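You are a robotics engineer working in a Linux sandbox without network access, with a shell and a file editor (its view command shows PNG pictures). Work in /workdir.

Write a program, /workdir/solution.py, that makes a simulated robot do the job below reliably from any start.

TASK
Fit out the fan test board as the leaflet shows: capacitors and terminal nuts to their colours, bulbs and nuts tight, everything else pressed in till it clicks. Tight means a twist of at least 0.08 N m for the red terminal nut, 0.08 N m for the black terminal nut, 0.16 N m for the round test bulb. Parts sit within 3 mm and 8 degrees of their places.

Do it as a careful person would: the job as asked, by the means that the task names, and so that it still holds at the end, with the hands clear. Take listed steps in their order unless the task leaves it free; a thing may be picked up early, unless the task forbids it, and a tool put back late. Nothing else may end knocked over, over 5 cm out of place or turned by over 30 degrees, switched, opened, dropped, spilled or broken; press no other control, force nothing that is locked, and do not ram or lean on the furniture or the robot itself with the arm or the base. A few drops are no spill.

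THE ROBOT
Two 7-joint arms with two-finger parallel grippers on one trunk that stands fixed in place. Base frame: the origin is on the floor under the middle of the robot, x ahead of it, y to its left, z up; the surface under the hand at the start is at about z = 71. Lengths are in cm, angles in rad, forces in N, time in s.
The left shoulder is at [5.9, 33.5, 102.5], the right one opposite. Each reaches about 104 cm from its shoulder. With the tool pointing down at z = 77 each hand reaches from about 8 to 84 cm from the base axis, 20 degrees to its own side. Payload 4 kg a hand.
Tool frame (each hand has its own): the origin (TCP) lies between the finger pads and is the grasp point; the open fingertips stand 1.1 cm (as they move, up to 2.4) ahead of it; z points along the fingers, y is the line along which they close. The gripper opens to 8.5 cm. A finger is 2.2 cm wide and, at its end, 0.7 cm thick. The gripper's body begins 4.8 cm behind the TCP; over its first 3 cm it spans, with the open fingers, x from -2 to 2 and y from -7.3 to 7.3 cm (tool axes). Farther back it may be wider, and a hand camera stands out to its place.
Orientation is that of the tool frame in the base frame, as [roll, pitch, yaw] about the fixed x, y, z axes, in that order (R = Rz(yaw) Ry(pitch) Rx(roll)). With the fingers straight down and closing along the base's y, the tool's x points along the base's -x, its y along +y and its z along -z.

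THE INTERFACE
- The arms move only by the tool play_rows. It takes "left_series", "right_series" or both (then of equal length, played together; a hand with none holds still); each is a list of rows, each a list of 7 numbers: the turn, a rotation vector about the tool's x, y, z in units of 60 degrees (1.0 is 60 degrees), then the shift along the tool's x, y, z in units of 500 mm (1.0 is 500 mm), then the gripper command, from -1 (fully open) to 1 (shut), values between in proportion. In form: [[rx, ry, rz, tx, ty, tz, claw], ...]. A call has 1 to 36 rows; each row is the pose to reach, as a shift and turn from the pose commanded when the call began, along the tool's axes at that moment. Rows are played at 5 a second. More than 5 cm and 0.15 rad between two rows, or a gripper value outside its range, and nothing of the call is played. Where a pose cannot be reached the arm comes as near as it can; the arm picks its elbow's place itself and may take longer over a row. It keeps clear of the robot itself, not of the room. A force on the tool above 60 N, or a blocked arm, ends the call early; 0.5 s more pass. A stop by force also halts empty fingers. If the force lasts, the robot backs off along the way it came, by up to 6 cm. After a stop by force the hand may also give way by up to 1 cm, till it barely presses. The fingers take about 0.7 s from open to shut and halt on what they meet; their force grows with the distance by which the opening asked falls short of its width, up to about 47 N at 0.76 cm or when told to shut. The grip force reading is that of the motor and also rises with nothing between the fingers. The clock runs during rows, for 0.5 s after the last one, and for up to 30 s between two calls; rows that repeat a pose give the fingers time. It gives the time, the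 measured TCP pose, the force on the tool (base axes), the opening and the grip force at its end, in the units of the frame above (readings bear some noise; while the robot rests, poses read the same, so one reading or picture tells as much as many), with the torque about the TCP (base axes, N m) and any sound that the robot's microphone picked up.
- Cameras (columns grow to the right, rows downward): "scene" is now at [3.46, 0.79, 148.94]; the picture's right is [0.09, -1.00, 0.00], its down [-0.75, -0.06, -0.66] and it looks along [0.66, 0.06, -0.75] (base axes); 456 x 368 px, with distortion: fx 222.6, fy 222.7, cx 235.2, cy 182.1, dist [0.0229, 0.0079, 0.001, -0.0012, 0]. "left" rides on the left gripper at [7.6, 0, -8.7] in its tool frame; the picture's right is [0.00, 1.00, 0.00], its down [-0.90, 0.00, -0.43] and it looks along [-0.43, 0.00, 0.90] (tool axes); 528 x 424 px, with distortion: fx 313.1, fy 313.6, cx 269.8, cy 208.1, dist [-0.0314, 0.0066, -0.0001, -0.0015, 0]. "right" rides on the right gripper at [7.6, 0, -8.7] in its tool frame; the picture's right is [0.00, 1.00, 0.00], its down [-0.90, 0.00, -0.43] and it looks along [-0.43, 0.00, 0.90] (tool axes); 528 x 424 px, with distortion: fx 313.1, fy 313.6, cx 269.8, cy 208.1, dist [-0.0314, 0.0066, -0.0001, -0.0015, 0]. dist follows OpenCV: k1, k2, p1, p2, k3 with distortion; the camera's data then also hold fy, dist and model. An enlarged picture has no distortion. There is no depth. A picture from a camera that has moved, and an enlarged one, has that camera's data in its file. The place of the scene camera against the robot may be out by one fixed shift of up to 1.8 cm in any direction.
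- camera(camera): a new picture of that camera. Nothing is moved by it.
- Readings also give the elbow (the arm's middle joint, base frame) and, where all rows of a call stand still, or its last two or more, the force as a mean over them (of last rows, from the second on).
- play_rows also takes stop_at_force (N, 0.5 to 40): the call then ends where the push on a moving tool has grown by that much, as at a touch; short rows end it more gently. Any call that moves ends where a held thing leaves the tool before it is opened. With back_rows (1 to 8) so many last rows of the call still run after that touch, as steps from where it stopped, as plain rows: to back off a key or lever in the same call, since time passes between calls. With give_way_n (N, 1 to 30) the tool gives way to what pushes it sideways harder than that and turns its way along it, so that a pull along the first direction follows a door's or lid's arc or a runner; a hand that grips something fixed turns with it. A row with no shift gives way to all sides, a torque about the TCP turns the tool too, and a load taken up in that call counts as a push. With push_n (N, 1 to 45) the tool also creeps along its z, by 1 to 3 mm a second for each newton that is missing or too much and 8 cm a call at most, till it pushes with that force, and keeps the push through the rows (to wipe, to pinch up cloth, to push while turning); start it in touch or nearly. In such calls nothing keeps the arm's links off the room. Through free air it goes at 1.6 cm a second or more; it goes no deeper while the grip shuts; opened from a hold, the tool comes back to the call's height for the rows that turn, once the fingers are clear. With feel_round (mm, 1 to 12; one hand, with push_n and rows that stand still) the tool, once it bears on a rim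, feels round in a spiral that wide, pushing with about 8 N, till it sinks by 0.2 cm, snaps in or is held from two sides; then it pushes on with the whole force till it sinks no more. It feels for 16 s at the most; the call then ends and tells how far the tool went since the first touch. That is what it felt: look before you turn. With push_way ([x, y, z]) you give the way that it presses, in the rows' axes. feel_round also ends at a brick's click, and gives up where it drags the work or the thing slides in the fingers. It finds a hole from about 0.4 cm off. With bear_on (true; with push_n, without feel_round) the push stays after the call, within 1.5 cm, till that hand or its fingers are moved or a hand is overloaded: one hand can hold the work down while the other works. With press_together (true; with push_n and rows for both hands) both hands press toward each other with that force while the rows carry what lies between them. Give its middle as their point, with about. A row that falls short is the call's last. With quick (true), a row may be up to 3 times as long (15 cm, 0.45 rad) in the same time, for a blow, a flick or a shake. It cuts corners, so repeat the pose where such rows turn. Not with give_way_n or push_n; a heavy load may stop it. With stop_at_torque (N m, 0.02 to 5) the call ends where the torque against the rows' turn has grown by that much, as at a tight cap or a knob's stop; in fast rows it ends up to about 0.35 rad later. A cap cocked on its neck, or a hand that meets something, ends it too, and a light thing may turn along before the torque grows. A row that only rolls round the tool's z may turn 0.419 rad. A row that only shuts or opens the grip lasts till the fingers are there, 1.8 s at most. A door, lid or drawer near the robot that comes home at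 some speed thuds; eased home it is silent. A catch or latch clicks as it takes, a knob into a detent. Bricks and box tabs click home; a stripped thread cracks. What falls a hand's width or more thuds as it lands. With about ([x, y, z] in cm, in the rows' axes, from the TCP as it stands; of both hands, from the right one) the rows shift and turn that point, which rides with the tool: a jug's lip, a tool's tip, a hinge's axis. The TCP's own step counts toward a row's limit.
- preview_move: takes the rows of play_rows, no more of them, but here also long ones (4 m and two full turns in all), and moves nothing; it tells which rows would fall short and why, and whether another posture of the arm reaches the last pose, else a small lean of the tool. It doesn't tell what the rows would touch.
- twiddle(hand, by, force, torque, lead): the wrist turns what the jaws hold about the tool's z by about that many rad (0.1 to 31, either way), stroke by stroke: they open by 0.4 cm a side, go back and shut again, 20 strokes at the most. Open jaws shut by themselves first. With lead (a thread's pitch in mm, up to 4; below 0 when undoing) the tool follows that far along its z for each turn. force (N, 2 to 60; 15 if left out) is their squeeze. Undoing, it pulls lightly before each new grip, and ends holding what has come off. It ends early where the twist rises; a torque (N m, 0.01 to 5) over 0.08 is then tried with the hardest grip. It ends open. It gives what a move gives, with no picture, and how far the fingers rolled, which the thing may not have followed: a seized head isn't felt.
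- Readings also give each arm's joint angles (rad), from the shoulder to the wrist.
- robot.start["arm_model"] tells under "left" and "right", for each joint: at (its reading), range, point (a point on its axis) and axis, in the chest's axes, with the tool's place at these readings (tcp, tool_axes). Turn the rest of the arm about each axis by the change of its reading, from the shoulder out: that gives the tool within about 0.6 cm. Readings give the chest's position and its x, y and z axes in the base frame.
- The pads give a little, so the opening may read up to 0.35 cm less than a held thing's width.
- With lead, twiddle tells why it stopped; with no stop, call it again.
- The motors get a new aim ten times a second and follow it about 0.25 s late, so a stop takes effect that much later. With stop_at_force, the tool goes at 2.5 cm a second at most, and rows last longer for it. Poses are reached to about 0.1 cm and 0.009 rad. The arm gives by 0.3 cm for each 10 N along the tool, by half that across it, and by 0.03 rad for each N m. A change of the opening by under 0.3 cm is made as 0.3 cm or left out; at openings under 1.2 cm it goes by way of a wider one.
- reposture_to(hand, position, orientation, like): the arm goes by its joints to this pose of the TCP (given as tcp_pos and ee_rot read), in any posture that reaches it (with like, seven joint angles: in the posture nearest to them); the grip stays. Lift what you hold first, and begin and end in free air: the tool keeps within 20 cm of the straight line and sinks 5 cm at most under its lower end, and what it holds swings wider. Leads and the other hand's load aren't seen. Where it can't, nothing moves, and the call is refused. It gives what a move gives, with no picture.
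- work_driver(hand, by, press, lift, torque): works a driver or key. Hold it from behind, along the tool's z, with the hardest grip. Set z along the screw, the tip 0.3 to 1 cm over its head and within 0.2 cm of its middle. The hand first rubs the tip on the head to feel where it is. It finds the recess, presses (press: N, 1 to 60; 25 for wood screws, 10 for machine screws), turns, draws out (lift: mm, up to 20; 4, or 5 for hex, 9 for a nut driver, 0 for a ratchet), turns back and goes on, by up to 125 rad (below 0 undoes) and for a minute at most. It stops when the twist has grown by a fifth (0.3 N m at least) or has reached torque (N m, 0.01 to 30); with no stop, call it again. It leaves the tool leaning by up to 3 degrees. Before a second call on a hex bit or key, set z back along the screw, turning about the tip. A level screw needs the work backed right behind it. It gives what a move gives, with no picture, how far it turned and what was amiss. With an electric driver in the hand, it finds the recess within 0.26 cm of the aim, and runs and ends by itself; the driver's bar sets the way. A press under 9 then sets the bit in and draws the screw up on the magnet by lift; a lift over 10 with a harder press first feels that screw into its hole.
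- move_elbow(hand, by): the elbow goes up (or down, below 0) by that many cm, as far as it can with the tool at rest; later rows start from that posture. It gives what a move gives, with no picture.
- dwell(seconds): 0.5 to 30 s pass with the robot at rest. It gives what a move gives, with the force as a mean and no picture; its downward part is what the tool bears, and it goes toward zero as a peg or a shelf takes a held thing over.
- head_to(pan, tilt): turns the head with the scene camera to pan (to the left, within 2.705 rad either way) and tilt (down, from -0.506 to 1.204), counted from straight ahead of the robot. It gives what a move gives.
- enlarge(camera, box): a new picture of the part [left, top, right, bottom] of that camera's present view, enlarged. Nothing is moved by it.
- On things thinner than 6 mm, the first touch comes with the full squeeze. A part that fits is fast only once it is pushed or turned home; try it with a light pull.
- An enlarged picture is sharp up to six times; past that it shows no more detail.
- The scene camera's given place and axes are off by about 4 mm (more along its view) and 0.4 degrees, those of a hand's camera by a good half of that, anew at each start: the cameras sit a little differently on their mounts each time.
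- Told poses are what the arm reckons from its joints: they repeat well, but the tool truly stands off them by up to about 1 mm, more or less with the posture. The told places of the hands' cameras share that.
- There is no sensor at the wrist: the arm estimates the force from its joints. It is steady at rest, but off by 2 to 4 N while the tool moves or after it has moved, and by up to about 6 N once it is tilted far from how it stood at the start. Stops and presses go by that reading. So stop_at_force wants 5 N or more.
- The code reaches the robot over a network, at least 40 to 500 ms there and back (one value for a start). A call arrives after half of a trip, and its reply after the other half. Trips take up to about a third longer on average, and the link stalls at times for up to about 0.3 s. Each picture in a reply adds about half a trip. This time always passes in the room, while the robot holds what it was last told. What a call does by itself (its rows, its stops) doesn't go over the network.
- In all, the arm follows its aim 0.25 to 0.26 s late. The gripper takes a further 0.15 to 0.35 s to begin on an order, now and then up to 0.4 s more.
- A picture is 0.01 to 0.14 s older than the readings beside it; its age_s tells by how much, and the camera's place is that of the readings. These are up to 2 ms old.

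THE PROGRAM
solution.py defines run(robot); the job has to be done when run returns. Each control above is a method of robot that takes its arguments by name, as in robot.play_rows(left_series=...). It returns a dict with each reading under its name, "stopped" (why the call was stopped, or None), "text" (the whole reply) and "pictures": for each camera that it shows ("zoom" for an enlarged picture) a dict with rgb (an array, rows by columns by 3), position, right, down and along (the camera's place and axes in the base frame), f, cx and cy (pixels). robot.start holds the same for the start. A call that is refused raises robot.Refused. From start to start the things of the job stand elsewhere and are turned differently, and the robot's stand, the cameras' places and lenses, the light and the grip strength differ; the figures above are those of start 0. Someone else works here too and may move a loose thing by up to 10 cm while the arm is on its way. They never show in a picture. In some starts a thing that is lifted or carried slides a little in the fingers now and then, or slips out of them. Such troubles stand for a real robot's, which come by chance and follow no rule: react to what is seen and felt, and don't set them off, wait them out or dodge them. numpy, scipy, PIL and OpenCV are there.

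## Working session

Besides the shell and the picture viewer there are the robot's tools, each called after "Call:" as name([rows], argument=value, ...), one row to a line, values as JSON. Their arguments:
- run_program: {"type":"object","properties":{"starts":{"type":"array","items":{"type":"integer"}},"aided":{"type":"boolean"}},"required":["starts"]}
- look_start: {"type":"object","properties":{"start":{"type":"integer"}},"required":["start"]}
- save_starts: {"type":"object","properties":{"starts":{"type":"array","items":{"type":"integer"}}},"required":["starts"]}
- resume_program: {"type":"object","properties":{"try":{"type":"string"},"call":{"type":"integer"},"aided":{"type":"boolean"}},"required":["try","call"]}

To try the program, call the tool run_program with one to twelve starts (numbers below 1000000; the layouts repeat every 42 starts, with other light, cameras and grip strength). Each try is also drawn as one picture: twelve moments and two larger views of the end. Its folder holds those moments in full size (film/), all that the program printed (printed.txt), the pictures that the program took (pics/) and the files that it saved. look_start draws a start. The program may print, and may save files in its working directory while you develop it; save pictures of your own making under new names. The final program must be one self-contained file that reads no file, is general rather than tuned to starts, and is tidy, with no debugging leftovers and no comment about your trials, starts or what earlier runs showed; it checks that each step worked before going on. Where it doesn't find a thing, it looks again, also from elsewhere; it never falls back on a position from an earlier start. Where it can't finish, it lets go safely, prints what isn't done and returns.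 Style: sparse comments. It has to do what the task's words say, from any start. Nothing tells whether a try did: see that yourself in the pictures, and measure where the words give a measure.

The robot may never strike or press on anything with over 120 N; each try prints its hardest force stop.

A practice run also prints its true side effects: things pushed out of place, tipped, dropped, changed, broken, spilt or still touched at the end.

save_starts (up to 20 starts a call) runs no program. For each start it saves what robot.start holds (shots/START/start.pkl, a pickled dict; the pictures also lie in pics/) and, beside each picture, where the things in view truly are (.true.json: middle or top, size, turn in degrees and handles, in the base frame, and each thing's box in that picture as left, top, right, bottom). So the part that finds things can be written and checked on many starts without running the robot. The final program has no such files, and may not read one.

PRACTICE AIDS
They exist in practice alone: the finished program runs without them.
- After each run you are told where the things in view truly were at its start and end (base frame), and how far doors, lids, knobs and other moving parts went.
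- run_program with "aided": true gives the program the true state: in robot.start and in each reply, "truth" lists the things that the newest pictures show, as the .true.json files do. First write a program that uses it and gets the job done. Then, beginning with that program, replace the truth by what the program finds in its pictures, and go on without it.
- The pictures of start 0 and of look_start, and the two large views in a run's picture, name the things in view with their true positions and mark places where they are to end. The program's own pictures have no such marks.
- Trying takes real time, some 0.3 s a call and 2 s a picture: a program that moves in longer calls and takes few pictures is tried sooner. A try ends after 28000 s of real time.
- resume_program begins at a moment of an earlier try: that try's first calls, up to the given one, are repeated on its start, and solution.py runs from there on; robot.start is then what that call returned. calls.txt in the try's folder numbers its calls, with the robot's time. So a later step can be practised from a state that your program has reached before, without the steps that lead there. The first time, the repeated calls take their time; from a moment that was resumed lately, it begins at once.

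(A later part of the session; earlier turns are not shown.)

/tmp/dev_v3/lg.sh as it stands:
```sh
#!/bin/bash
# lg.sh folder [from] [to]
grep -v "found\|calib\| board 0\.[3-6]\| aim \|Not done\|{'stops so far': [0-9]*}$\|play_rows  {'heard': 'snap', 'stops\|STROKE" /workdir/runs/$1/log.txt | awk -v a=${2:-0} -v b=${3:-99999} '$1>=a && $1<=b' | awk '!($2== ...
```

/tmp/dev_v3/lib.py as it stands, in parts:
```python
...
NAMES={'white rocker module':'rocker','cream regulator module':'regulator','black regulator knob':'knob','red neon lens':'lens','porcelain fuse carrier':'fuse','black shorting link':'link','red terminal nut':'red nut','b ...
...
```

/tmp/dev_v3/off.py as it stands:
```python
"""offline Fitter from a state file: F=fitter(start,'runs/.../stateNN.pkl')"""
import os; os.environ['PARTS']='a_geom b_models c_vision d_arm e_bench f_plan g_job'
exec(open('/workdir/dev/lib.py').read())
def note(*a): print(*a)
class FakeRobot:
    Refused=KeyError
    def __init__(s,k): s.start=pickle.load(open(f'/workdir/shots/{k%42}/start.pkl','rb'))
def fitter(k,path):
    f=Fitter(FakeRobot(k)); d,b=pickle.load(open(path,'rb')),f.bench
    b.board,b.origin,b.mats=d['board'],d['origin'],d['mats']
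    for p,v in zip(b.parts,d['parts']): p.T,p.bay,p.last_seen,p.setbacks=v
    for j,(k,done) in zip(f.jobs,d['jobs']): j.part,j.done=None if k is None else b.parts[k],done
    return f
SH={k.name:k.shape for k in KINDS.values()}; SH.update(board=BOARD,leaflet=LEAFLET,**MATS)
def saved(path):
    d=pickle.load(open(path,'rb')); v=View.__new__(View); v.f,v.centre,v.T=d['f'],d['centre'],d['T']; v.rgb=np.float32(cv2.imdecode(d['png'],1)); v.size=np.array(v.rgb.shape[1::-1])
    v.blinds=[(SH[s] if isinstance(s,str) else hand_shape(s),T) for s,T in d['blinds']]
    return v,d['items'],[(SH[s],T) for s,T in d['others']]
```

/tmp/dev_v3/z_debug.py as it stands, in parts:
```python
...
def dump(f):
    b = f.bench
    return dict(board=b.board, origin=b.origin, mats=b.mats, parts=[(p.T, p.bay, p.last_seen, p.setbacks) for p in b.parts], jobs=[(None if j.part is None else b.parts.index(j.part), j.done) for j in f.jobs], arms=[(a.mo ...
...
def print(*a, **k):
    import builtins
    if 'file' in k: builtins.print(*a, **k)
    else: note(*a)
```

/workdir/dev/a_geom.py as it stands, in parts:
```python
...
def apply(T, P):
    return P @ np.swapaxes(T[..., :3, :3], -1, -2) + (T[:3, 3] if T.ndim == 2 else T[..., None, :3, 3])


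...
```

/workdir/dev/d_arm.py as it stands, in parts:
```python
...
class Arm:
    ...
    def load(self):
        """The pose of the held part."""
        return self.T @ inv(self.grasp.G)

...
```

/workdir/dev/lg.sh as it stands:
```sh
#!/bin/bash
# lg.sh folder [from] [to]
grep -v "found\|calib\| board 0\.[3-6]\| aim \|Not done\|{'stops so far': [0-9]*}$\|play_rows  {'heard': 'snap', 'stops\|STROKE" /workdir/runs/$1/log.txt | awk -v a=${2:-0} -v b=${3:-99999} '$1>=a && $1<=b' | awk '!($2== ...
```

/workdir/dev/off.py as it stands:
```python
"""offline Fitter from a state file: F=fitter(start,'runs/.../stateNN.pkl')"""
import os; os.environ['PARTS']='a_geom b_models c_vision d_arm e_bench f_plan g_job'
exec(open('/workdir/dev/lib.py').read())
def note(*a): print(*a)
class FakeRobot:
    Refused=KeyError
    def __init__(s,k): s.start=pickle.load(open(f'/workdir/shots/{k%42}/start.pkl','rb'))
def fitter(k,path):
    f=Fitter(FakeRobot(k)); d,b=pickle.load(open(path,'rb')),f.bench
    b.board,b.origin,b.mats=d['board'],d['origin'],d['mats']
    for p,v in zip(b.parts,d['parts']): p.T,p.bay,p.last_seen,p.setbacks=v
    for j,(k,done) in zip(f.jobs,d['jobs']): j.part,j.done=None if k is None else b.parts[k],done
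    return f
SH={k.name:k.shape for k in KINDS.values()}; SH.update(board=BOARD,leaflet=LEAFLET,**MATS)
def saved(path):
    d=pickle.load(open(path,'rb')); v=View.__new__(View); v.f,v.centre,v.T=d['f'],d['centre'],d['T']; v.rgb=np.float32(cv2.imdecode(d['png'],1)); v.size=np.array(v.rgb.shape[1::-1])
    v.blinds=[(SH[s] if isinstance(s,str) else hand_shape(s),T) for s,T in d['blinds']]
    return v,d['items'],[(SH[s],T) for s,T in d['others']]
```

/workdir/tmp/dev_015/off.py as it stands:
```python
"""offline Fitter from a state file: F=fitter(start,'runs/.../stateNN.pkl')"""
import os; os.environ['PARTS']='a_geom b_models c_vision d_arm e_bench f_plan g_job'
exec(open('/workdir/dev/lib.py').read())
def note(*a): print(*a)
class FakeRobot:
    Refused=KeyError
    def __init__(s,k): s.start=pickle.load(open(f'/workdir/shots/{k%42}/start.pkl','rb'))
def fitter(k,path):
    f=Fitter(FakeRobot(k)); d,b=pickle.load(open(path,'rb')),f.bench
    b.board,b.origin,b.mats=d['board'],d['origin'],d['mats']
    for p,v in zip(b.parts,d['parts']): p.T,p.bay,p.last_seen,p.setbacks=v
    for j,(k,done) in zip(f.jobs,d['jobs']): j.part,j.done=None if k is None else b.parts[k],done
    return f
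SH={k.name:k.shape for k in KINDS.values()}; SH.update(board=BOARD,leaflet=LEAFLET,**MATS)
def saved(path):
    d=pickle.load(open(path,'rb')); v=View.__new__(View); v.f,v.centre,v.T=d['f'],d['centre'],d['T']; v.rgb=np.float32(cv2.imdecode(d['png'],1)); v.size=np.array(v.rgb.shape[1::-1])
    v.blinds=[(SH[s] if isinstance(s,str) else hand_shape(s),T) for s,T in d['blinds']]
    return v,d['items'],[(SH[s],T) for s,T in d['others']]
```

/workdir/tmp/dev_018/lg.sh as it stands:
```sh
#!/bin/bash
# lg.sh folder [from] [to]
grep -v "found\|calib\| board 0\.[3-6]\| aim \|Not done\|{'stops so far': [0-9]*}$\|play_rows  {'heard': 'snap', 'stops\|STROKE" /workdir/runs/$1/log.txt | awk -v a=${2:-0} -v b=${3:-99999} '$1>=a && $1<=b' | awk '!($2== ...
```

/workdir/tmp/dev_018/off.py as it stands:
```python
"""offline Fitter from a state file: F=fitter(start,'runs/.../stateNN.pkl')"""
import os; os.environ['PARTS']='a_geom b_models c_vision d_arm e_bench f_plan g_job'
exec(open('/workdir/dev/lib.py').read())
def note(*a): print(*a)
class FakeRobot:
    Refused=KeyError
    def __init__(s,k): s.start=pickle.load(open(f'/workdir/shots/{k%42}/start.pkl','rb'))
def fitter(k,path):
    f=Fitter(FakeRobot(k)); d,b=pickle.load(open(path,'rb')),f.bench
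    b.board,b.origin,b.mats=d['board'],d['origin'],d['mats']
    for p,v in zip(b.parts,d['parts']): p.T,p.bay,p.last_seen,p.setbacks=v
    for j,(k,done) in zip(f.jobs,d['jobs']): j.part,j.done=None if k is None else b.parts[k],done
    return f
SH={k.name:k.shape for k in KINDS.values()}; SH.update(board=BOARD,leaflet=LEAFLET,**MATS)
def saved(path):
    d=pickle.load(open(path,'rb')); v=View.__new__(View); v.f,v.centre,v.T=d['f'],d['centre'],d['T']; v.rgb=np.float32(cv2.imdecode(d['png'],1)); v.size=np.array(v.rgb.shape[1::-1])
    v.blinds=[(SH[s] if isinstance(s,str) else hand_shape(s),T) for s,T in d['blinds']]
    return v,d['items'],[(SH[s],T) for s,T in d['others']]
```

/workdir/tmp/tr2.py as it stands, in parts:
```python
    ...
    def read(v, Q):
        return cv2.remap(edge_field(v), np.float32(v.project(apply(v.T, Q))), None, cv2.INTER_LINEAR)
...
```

```bash
cd /workdir; grep -H "SLID" runs/021_start*/log.txt | sed 's/runs.021_//; s/.log.txt//; s/  */ /g' | cut -c1-150
```

```text
start1: 122.0 in hand 0.19 new 6 [ 2.6 17.2] [0.04 0.04 0.06] [ 0.4 6. -0.2] SLID
start1: 1677.3 in hand 0.12 new 6 [10.7 10.9] [ 0.45 0.01 -0.3 ] [ 0.1 19.7 -0.1] SLID
start1: 1682.5 in hand 0.26 None 0 [0.31 0.31] [-2.9] [-0.53 0.02 0.23] [ 0. -21. -0.] SLID
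start1: 1685.0 in hand 0.34 None 0.5 [0.19 0.21] [-5.2 -3.8] [-0.02 0. 0.03] [-0. -0.1 0. ] SLID
start1: 1910.3 in hand 0.36 new 6 [ 1.5 14. ] [-0.3 0.04 0.33] [ 0. -0.2 -0. ] SLID
start11: 428.4 in hand 0.54 new 6 [11.8 19.1] [-0.11 0.05 0.15] [-0.1 0. 0.1] SLID
start11: 624.0 in hand 0.3 new 6 [-0.1 2.6] [ 0.1 0.01 -0.23] [-0. -3.9 -0. ] SLID
start11: 742.1 in hand 0.59 new 6 [11.3 20.6] [-0.14 0.06 0.26] [-0. -1.2 0. ] SLID
start11: 1899.2 in hand 0.17 new 6 [ 9.8 11.7] [ 0.44 0.03 -0.25] [ 0.2 18. -0.1] SLID
start11: 1907.9 in hand 0.37 None 0 [0.23 0.23] [-0.8] [-0.5 0.01 0.2 ] [ 0. -21.2 -0. ] SLID
start11: 1911.6 in hand 0.4 None 0.5 [0.12 0.16] [1. 1.] [-0.01 0.01 0. ] [-0.1 0.1 0. ] SLID
start11: 2138.3 in hand 0.33 None 0.5 [0.19 0.2 ] [13.1 13.6] [-0.04 0.03 0.03] [-0. 0.1 0. ] SLID
start15: 178.8 in hand 0.3 new 6 [ 7.6 13.9] [-0.22 0.04 0.43] [ 0.2 -0.5 0.1] SLID
start15: 259.4 in hand 0.56 new 6 [ 5.3 15.2] [-0.14 0.06 0.2 ] [ 0.1 3.4 -0.1] SLID
start15: 330.9 in hand 0.43 failed 2.5 [0.53 0.53] [ 5.8 7.6 13.1] [-0.18 0.04 0.41] [-0. -0.3 0.3] SLID
start15: 391.0 in hand 0.28 new 6 [1.9 5.5] [ 0.2 0. -0.28] [-0.1 2.4 0.1] SLID
start15: 499.2 in hand 0.57 new 6 [ 4.6 16.7] [-0.15 0.06 0.24] [ 0.8 -1.8 -0.6] SLID
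start15: 824.1 in hand 0.09 new 6 [-13.1 30.1] [0.33 0.04 0.27] [0.2 0.2 0.1] SLID
start15: 979.4 in hand 0.52 new 6 [ 2.4 15.3] [0.47 0.07 0.07] [ 0.2 12. 0. ] SLID
start15: 1013.6 in hand 0.51 new 6 [ 2.7 14.7] [ 0.51 0.09 -0.04] [ 0.7 12.1 0.1] SLID
start15: 1047.7 in hand 0.45 new 6 [ 2. 13.7] [ 0.54 0.07 -0.06] [ 0.3 12.6 0. ] SLID
start15: 1079.0 in hand 0.46 new 6 [ 6.2 17.5] [ 0.26 0.08 -0.1 ] [0.2 5.6 0. ] SLID
start15: 1206.5 in hand 0.18 new 6 [-0. 3.] [ 0.34 0.04 -0.02] [ 0.1 -4.4 0.1] SLID
start15: 1331.6 in hand 0.07 new 6 [-3.2 2. ] [0.12 0.06 0.28] [0. 2.9 0.5] SLID
start15: 2337.7 in hand 0.34 new 6 [ 0.9 17.1] [-0.19 0.05 0.41] [ 0.1 -0. -0.1] SLID
start3: 304.0 in hand 0.74 None 0.5 [0.21 0.3 ] [-1.5 12.6] [-0.65 0.02 1.17] [ 0.2 -0. -0.3] SLID
start3: 489.4 in hand 0.69 None 0.5 [0.16 0.37] [ 1.5 17.2] [-0.08 -0.01 0.44] [ 0.8 -0.7 -0.6] SLID
start3: 737.7 in hand 0.58 new 6 [-0.4 14.1] [-0.16 0.04 0.09] [ 0.1 -179.1 -0.3] SLID
start3: 878.5 in hand 0.58 None 0.5 [0.45 0.58] [18.9 20.4] [-0.16 -0.01 -0.02] [ 0. 0.5 -0. ] SLID
start3: 1077.5 in hand 0.09 new 6 [-0.5 10.2] [ 0.2 -0.01 -0.09] [ 0. 4.4 -0. ] SLID
start3: 1244.3 in hand 0.47 None 0.5 [0.38 0.43] [2.7 7.3] [-0.07 0. 0.39] [0. 3.8 0. ] SLID
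start3: 1333.7 in hand 0.53 None 0.5 [0.26 0.55] [-1.5 5.6] [ 0.16 -0. 0.28] [-0. -1. -0.] SLID
start3: 2143.7 in hand 0.07 new 6 [11.8 12.5] [ 0.43 0.03 -0.21] [ 0.2 18. -0.1] SLID
start3: 2156.3 in hand 0.22 None 0 [0.27 0.27] [0.2] [-0.49 0.01 0.23] [ 0. -19.5 -0. ] SLID
start3: 2160.7 in hand 0.35 None 0.5 [0.14 0.14] [-1.7 -0.5] [-0.05 -0.01 0.04] [ 0.1 -0.1 -0. ] SLID
start4: 420.6 in hand 0.63 new 6 [20.3 22.6] [0.12 0.02 0.27] [-0.1 -0.9 0.3] SLID
start4: 1594.5 in hand 0.18 new 6 [ 3.7 11.4] [-0.28 0.03 0.05] [-0.2 0. 0.1] SLID
start4: 1602.0 in hand 0.28 None 0.5 [0.19 0.19] [12.6 12.9] [-0. 0. 0.] [-0.1 -0.3 0. ] SLID
start5: 268.6 in hand 0.7 new 6 [10.4 18. ] [-0.16 0.05 0.2 ] [-0.4 -0.4 0.3] SLID
start5: 435.7 in hand 0.26 new 6 [ 6.7 14.9] [-0.17 0.03 0.22] [-0.1 1.2 0.2] SLID
start5: 885.7 in hand 0.39 None 0 [0.37 0.37] [7.] [ 0. -0. 0.] [ 0.3 179.9 -0.1] SLID
start5: 913.4 in hand 0.29 new 6 [ 3.7 11.5] [-0.04 0.01 0.25] [ 0. -0.8 -0. ] SLID
start5: 922.3 in hand 0.36 None 0 [0.75 0.75] [8.] [ 0.01 0. -0.01] [-157.1 -0. 87.7] SLID
start5: 1821.2 in hand 0.22 new 6 [12.6 12.9] [ 0.46 0.01 -0.27] [ 0.4 18. -0.2] SLID
start5: 1831.1 in hand 0.34 None 0 [0.31 0.31] [0.5] [-0.48 0.02 0.21] [ -0.1 -19.5 0. ] SLID
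start5: 1834.7 in hand 0.46 None 0.5 [0.18 0.18] [1.1 1.5] [-0. -0.01 0. ] [ 0.2 0.1 -0. ] SLID
start6: 387.8 in hand 0.56 new 6 [ 5.2 11.2] [-0.13 0.03 0.22] [-0. 0.1 0.2] SLID
start6: 584.4 in hand 0.45 None 0.5 [0.3 0.45] [4.2 6.3] [-0.1 0.02 0.35] [-0. -0.3 0. ] SLID
start6: 654.6 in hand 0.33 new 6 [1.5 5.1] [-0.08 0. 0.17] [ 0. -3.8 -0.1] SLID
start6: 851.7 in hand 0.79 new 6 [17.5 26.9] [-0.32 0.01 0.02] [ 0.1 -3.6 0. ] SLID
start6: 854.9 in hand 0.67 None 0.5 [0.51 0.58] [16.1 27.2] [-0.08 0. -0.05] [ 0. -0.3 0. ] SLID
start6: 1211.1 in hand 0.43 None 0.5 [0.07 0.56] [-4.3 11.3] [0.39 0.01 0.58] [-0. 0.1 0.1] SLID
start6: 1760.4 in hand 0.23 new 6 [12. 14.1] [ 0.49 0.02 -0.29] [ 0.2 19.4 -0.1] SLID
start6: 1770.3 in hand 0.37 None 0 [0.25 0.27] [-1.8] [-0.51 0. 0.22] [ 0. -21.1 -0. ] SLID
start6: 1973.1 in hand 0.17 new 6 [11.3 12.5] [ 0.45 0.02 -0.26] [ 0. 19.6 -0. ] SLID
start6: 1983.5 in hand 0.34 None 0 [0.21 0.22] [-3.] [-0.53 0. 0.26] [ 0. -21. -0.] SLID
start6: 1986.5 in hand 0.41 None 0.5 [0.19 0.19] [-1.7 -1.4] [ 0. -0. -0.01] [ 0. 0.1 -0. ] SLID
start7: 383.1 in hand 0.41 new 6 [ 5.7 16.2] [-0.14 0.01 0.17] [-0.3 2.9 0.3] SLID
start7: 415.8 in hand 0.42 new 6 [ 5.8 12.7] [-0.2 0.05 0.22] [0.2 0. 0.2] SLID
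start7: 1662.5 in hand 0.09 new 6 [10.8 11.6] [ 0.46 0.02 -0.26] [-0.2 19.6 0.1] SLID
start7: 1675.5 in hand 0.22 None 0 [0.24 0.24] [-0.8] [-0.52 -0.01 0.23] [ 0.1 -20.9 -0. ] SLID
start7: 1679.2 in hand 0.45 None 0.5 [0.16 0.16] [-3.4 -2.5] [-0.09 0.01 0.16] [-0.2 -0.1 0. ] SLID
start7: 1831.7 in hand 0.17 new 6 [11. 12.1] [ 0.47 0.03 -0.3 ] [ 0.2 19.5 -0.1] SLID
start7: 1843.2 in hand 0.18 None 0 [0.24 0.24] [-2.2] [-0.51 0.01 0.23] [ 0.1 -21. -0. ] SLID
start7: 1855.1 in hand 0.28 None 0.5 [0.14 0.14] [-4.3 -4.3] [ 0. 0. -0.02] [-0. 0. 0.] SLID
start9: 159.2 in hand 0.08 new 6 [ 8. 15.9] [-0.1 0.02 0.22] [ 0.2 -0.4 0. ] SLID
start9: 319.0 in hand 0.57 new 6 [ 5.8 11.9] [-0.15 0.04 0.13] [ 0.1 -0.4 0.1] SLID
start9: 366.6 in hand 0.32 new 6 [ 7.1 14.3] [-0.14 0.02 0.17] [-0.2 1.2 0.2] SLID
start9: 373.1 in hand 0.36 None 0.5 [0.27 0.44] [12.9 14.2] [ 0.05 -0.01 0.17] [ 0. 1.9 -0.1] SLID
start9: 396.3 in hand 0.17 new 6 [ 3.7 10.8] [-0.13 0.03 0.31] [ 0. -0.2 0.2] SLID
start9: 402.3 in hand 0.4 None 0.5 [0.33 0.41] [ 4.5 14.3] [0.07 0. 0.36] [ 0.1 1.6 -0. ] SLID
start9: 1060.3 in hand 0.23 touched 0 [0.58 0.58] [11.6] [-0.1 0. -0.14] [ 0.1 0. -0.2] SLID
start9: 1088.0 in hand 0.39 None 0.5 [0.27 0.34] [-0.9 14.6] [0.15 0.02 0.11] [0. 3.3 0. ] SLID
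start9: 1698.7 in hand 0.25 new 6 [8. 8.4] [ 0.31 0.03 -0.12] [ 0.2 12.1 -0.1] SLID
start9: 1707.4 in hand 0.32 None 0.5 [0.16 0.2 ] [-0.4 -0.5] [-0.51 0.01 0.17] [ 0. -19.4 -0. ] SLID
start9: 1886.0 in hand 0.15 new 6 [11.5 12. ] [ 0.49 0.03 -0.21] [-0. 19.6 0. ] SLID
start9: 1891.5 in hand 0.28 None 0.5 [0.16 0.16] [-1.5 -1.4] [-0.52 0.01 0.24] [ 0. -21. -0.] SLID
```

```bash
cd /workdir; W=140 dev/lg.sh 021_start3 655 700; echo; W=140 dev/lg.sh 021_start7 590 630; echo; W=140 dev/lg.sh 021_start11 482 540;  echo; W=140 dev/lg.sh 021_start11 860 925; awk '$1>886 && $1<896' runs/021_start11/mycalls.txt | cut -c1-200; cat runs/021_start*/log.txt | grep "TOUCH\|FELT" | awk '{if($2=="TOUCH"){k=$3; if($4=="capacitor"||$4=="nut")k=$4; t[k]++} else f[k]++} END{for(k in t) print k,t[k],f[k]}'
```

```text
 668.0 sees 0.22 [0.11 0.03]
 668.0 SETBACK the white capacitor is not where it was
 682.5 FAITH yellow capacitor 2.38 -1.03
 682.5 FAITH yellow capacitor 1.43 -0.95
 682.5 FAITH green capacitor 3.3 -0.7
 682.5 inspect [ 88.16 -29.27 71. ] missing []
 682.5 ways [(7.1, 'white capacitor'), (7.4, 'white capacitor')]
 682.5 > pick right 7.1 w 4.6 ([ 87.6, -29.3, 74.1]), 'tilt', 30) 0.5
 692.0 sees 0.55 [0.04 0.01]

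 595.0 ===== 7 white capacitor at (7.2, -0.4) on the board cpu 54 real 755
 595.0 > pick right 3.6 w 2.4 ([ 61.1, -42.4, 74.5]), 'tilt', 17) 0.5
 604.6 sees 0.0 [0.03 0. ]
 604.6 SETBACK the white capacitor is not where it was
 616.2 board moved [-0.06 0.09 -0. ] [-0. 0. -0.]
 616.2 inspect [ 61.67 -40.48 71. ] missing []
 616.2 > pick right 3.7 w 2.4 ([ 58.1, -31.6, 74.5]), 'tilt', 13) 0.5
 622.0 sees 0.66 [0.09 0. ]

 485.4 ===== 4 regulator at (0.0, 11.2) on the board cpu 49 real 617
 485.4 > pick left 0.8 w 4.4 ([ 40.6, -23.9, 75.2]), 'tilt', 1) 0.5
 496.8 sees 0.0 [0.01 0.01]
 496.8 SETBACK the regulator is not where it was
 527.0 board moved [ 0.03 -0. 0. ] [ 0. -0. 0.1]
 527.0 inspect [ 40.55 -23.93 71. ] missing ['yellow capacitor']
 527.0 > pick right 0.8 w 4.4 ([ 43.9, -30.6, 75.4]), 'tilt', 2) 0.5
 534.0 sees 0.67 [0.13 0.04]

 866.8 TOUCH yellow capacitor -0.8 of 1.3 [0.04 0.02]
 869.3 PUSHED yellow capacitor [ 0.05 -0.03 0. ] 0.77 True [ 0. 1.8 24.1]
 875.4 ===== 9 blue capacitor at (7.2, -9.0) on the board cpu 70 real 1076
 875.4 > pick right 3.6 w 2.4 ([ 69.8, -31.3, 74. ]), 'tilt', 12) 0.5
 888.0 sees 0.71 [0.14 0.03]
 894.9 SETBACK the fingers missed the blue capacitor
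 909.5 board moved [ 0.13 -0.03 0.01] [ 0. -0. -0.2]
 909.5 inspect [ 71.3 -30.03 70.99] missing []
 909.5 > pick right 6.4 w 4.6 ([ 71. , -29.8, 73.9]), 'tilt', 0) 0.5
 923.1 sees 0.75 [0.07 0.02]
  888.0 play_rows {'right_series': 21} p [68.9, -31.98, 79.4] F [0.6, -0.1, -2.1] M [0.14, 0.2, 0.1] w 3.4 0.1 q [-0.105, 0.904, -0.086, 1.319, -0.12, 0.77, -2.29]  
  890.1 play_rows {'right_series': 3} p [69.93, -31.37, 76.72] F [1.2, 0.6, -1.6] M [0.15, 0.37, 0.04] w 3.35 0.0 q [-0.096, 0.967, -0.087, 1.279, -0.12, 0.749, -2.265]  
  891.4 play_rows {'right_series': 2, 'stop_at_force': 8} p [69.92, -31.29, 75.83] F [0.2, -0.8, -0.7] M [0.06, 0.15, 0.16] w 3.4 0.1 q [-0.105, 0.977, -0.098, 1.293, -0.127, 0.717, -2.248]  
  893.2 play_rows {'right_series': 7, 'stop_at_force': 8} p [69.98, -31.34, 75.81] F [0.7, 0.1, -2.3] M [0.09, 0.19, 0.05] w 3.35 0.2 q [-0.098, 0.979, -0.089, 1.288, -0.129, 0.723, -2.251] stopped in
  894.9 play_rows {'right_series': 4} p [69.87, -31.32, 77.94] F [0.6, -0.5, -2.9] M [0.22, 0.24, 0.03] w 3.4 0.0 q [-0.094, 0.944, -0.084, 1.285, -0.133, 0.761, -2.255]  
rocker 37 12
nut 18 1
capacitor 37 18
bulb 18 
link 18 
regulator 9 
lens 9 
knob 9 1
fuse 29 16
```

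```bash
cd /workdir; cat > tmp/err.py <<'E'
exec(open('/workdir/dev/off.py').read())
import glob,collections
rows=collections.defaultdict(list); shown=0
for run in sorted(glob.glob(f'/workdir/runs/{sys.argv[1]}_start*')):
    last=None
    for p in sorted(glob.glob(run+'/dbg/*.pkl')):
        tag=p.split('_')[-1][:-4]
        if tag not in('hand','pick','taker'): continue
        d=pickle.load(open(p,'rb')); name,T=d['items'][0]; tool=d['blinds'][0][1]
        if not shown and d['truth']: print(d['truth'][:2]); shown=1
        kind=tag if tag!='hand' else ('first' if last=='pick' else 'firstT' if last=='taker' else 'later'); last=tag
        c=apply(T,SH[name].middle)
        tr=[np.array(t.get('middle') or t.get('top')) for t in d['truth'] or [] if NAMES.get(t.get('name'))==name]
        if not tr: continue
        e=min((c-t for t in tr),key=np.linalg.norm)
        if np.linalg.norm(e)>1.5: continue
        rows[name.split()[-1],kind].append((e@tool[:3,:3],run[-2:].strip('t'),p.split('/')[-1][:6],e))
for k in sorted(rows):
    E=np.array([r[0] for r in rows[k]]); print(k,len(E),'med',np.median(E,0),'sd',E.std(0),'worst',[(r[1],r[2],r[0].round(2).tolist()) for r in sorted(rows[k],key=lambda r:-np.linalg.norm(r[0]-np.median(E,0)))[:2]])
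pickle.dump(dict(rows),open('/workdir/tmp/errs.pkl','wb'))
E
python3 tmp/err.py 021
```

```text
[{'name': 'fan test board', 'centre': [70.5, 4.0, 74.7], 'size': [32.0, 22.0, 7.5], 'yaw': -90.0, 'tilt': 0, 'foot_top_z': [71.0, 78.5]}, {'name': 'white rocker module', 'centre': [52.6, -6.2, 72.1], 'size': [2.2, 4.0, 3.1], 'yaw': -64.0, 'tilt': 90, 'foot_top_z': [71.0, 73.2]}]Traceback (most recent call last):
  File "/workdir/tmp/err.py", line 15, in <module>
    e=min((c-t for t in tr),key=np.linalg.norm)
  File "/workdir/tmp/err.py", line 15, in <genexpr>
    e=min((c-t for t in tr),key=np.linalg.norm)
           ~^~
TypeError: unsupported operand type(s) for -: 'float' and 'NoneType'
```

```bash
cd /workdir; sed -i "s/t.get('middle') or t.get('top')/t['centre']/" tmp/err.py; python3 tmp/err.py 021 | tail -n +2
```

```text
('capacitor', 'first') 44 med [-0.07  0.    0.09] sd [0.1  0.07 0.08] worst [('1', '0840.2', [0.16, -0.01, -0.17]), ('15', '1124.1', [0.0, 0.27, -0.06])]
('capacitor', 'firstT') 33 med [-0.01  0.03 -0.02] sd [0.09 0.06 0.07] worst [('6', '0851.7', [-0.31, 0.01, -0.05]), ('15', '0824.1', [0.17, 0.07, 0.07])]
('capacitor', 'later') 137 med [-0.01  0.04  0.01] sd [0.11 0.06 0.09] worst [('3', '0931.5', [-0.42, -0.03, -0.1]), ('15', '0874.9', [-0.2, 0.04, 0.32])]
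('capacitor', 'pick') 54 med [-0.07  0.01  0.08] sd [0.16 0.11 0.11] worst [('15', '1040.0', [-0.61, 0.1, 0.0]), ('5', '0768.3', [-0.04, -0.52, 0.22])]
('capacitor', 'taker') 33 med [-0.01  0.04 -0.04] sd [0.06 0.07 0.08] worst [('15', '0808.9', [-0.09, 0.33, -0.08]), ('6', '0773.1', [-0.06, -0.08, 0.14])]
('fuse', 'first') 27 med [-0.06  0.    0.08] sd [0.05 0.06 0.07] worst [('3', '1077.5', [-0.05, 0.03, -0.18]), ('7', '0966.7', [-0.14, -0.16, 0.07])]
('fuse', 'firstT') 18 med [-0.02  0.02 -0.02] sd [0.1  0.08 0.11] worst [('15', '1206.5', [0.28, 0.01, -0.25]), ('15', '1331.6', [0.08, 0.18, 0.24])]
('fuse', 'later') 91 med [-0.03  0.02  0.05] sd [0.08 0.06 0.11] worst [('15', '1216.9', [0.06, 0.02, -0.33]), ('15', '1243.4', [0.08, 0.05, -0.31])]
('fuse', 'pick') 27 med [-0.06  0.02  0.04] sd [0.06 0.06 0.06] worst [('3', '1070.3', [-0.24, 0.06, -0.11]), ('7', '0959.9', [-0.09, -0.1, 0.14])]
('fuse', 'taker') 18 med [-0.01  0.03  0.  ] sd [0.06 0.07 0.08] worst [('3', '1222.5', [-0.09, 0.04, 0.2]), ('7', '1081.4', [-0.08, -0.12, -0.07])]
('knob', 'first') 9 med [ 0.01  0.01 -0.06] sd [0.05 0.06 0.05] worst [('6', '0514.3', [-0.11, 0.0, 0.02]), ('9', '0475.7', [-0.06, -0.07, -0.11])]
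('knob', 'later') 22 med [ 0.01  0.04 -0.05] sd [0.05 0.05 0.06] worst [('9', '0484.7', [0.11, 0.05, -0.24]), ('3', '0544.2', [0.11, -0.06, -0.02])]
('knob', 'pick') 9 med [ 0.03  0.03 -0.11] sd [0.06 0.08 0.06] worst [('6', '0508.3', [-0.11, 0.03, 0.04]), ('1', '0495.7', [0.03, -0.13, -0.03])]
('lens', 'first') 9 med [-0.    0.02  0.07] sd [0.07 0.04 0.07] worst [('9', '0535.3', [0.07, 0.11, -0.11]), ('6', '0549.1', [-0.09, 0.02, 0.16])]
('lens', 'firstT') 9 med [-0.05 -0.   -0.06] sd [0.07 0.04 0.11] worst [('15', '0742.4', [-0.1, 0.0, 0.19]), ('7', '0575.8', [0.07, 0.07, -0.16])]
('lens', 'later') 28 med [-0.02  0.04 -0.  ] sd [0.08 0.07 0.11] worst [('15', '0716.1', [-0.17, -0.18, 0.34]), ('15', '0749.7', [-0.08, 0.06, 0.2])]
('lens', 'pick') 13 med [-0.07  0.02  0.14] sd [0.07 0.03 0.08] worst [('11', '0616.3', [-0.19, -0.0, 0.32]), ('9', '0529.4', [-0.02, 0.05, -0.01])]
('lens', 'taker') 9 med [-0.04  0.05 -0.04] sd [0.05 0.05 0.11] worst [('15', '0726.1', [-0.11, 0.09, 0.22]), ('3', '0619.2', [-0.13, 0.05, -0.2])]
('link', 'first') 12 med [-0.   -0.    0.01] sd [0.07 0.05 0.06] worst [('7', '1147.1', [-0.17, -0.01, -0.0]), ('6', '1204.3', [-0.01, 0.08, 0.11])]
('link', 'firstT') 9 med [-0.02  0.01  0.06] sd [0.07 0.04 0.06] worst [('9', '1267.1', [0.14, -0.0, 0.06]), ('3', '1327.1', [-0.11, 0.03, 0.17])]
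('link', 'later') 40 med [-0.01  0.02  0.08] sd [0.07 0.06 0.08] worst [('3', '1303.4', [0.25, 0.02, -0.21]), ('3', '1388.4', [-0.05, 0.07, -0.11])]
('link', 'pick') 12 med [-0.01  0.02 -0.03] sd [0.07 0.05 0.05] worst [('7', '1140.5', [-0.14, -0.04, -0.05]), ('9', '1226.7', [0.12, -0.02, -0.04])]
('link', 'taker') 9 med [-0.03  0.01  0.07] sd [0.05 0.07 0.07] worst [('7', '1170.9', [0.04, -0.02, -0.07]), ('1', '1246.8', [0.02, -0.12, 0.07])]
('regulator', 'first') 9 med [-0.07  0.09  0.11] sd [0.05 0.1  0.02] worst [('3', '0484.0', [-0.08, -0.17, 0.12]), ('7', '0465.7', [-0.07, -0.11, 0.08])]
('regulator', 'later') 23 med [-0.05  0.01  0.14] sd [0.06 0.06 0.06] worst [('7', '0473.6', [-0.22, -0.05, 0.2]), ('7', '0471.7', [-0.22, -0.07, 0.12])]
('regulator', 'pick') 9 med [-0.09  0.04  0.08] sd [0.04 0.07 0.06] worst [('15', '0594.7', [-0.11, 0.15, 0.24]), ('3', '0477.3', [-0.05, -0.09, 0.09])]
('rocker', 'first') 36 med [-0.05  0.02  0.08] sd [0.08 0.06 0.08] worst [('15', '0391.0', [0.27, 0.03, -0.29]), ('7', '0213.9', [0.07, -0.12, -0.02])]
('rocker', 'firstT') 36 med [-0.04  0.03  0.07] sd [0.08 0.06 0.11] worst [('15', '0297.7', [0.19, -0.11, -0.32]), ('15', '0426.3', [-0.15, 0.06, 0.29])]
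('rocker', 'later') 149 med [-0.06  0.02  0.1 ] sd [0.08 0.06 0.08] worst [('15', '0400.1', [0.35, 0.09, -0.21]), ('15', '0305.2', [0.09, 0.0, -0.3])]
('rocker', 'pick') 36 med [-0.01  0.02  0.03] sd [0.08 0.07 0.08] worst [('4', '0200.7', [-0.17, -0.02, 0.28]), ('6', '0117.2', [-0.13, 0.03, 0.27])]
('rocker', 'taker') 36 med [ 0.01  0.03 -0.  ] sd [0.08 0.07 0.11] worst [('15', '0410.0', [-0.2, 0.14, 0.31]), ('15', '0516.5', [-0.13, -0.21, 0.18])]
```

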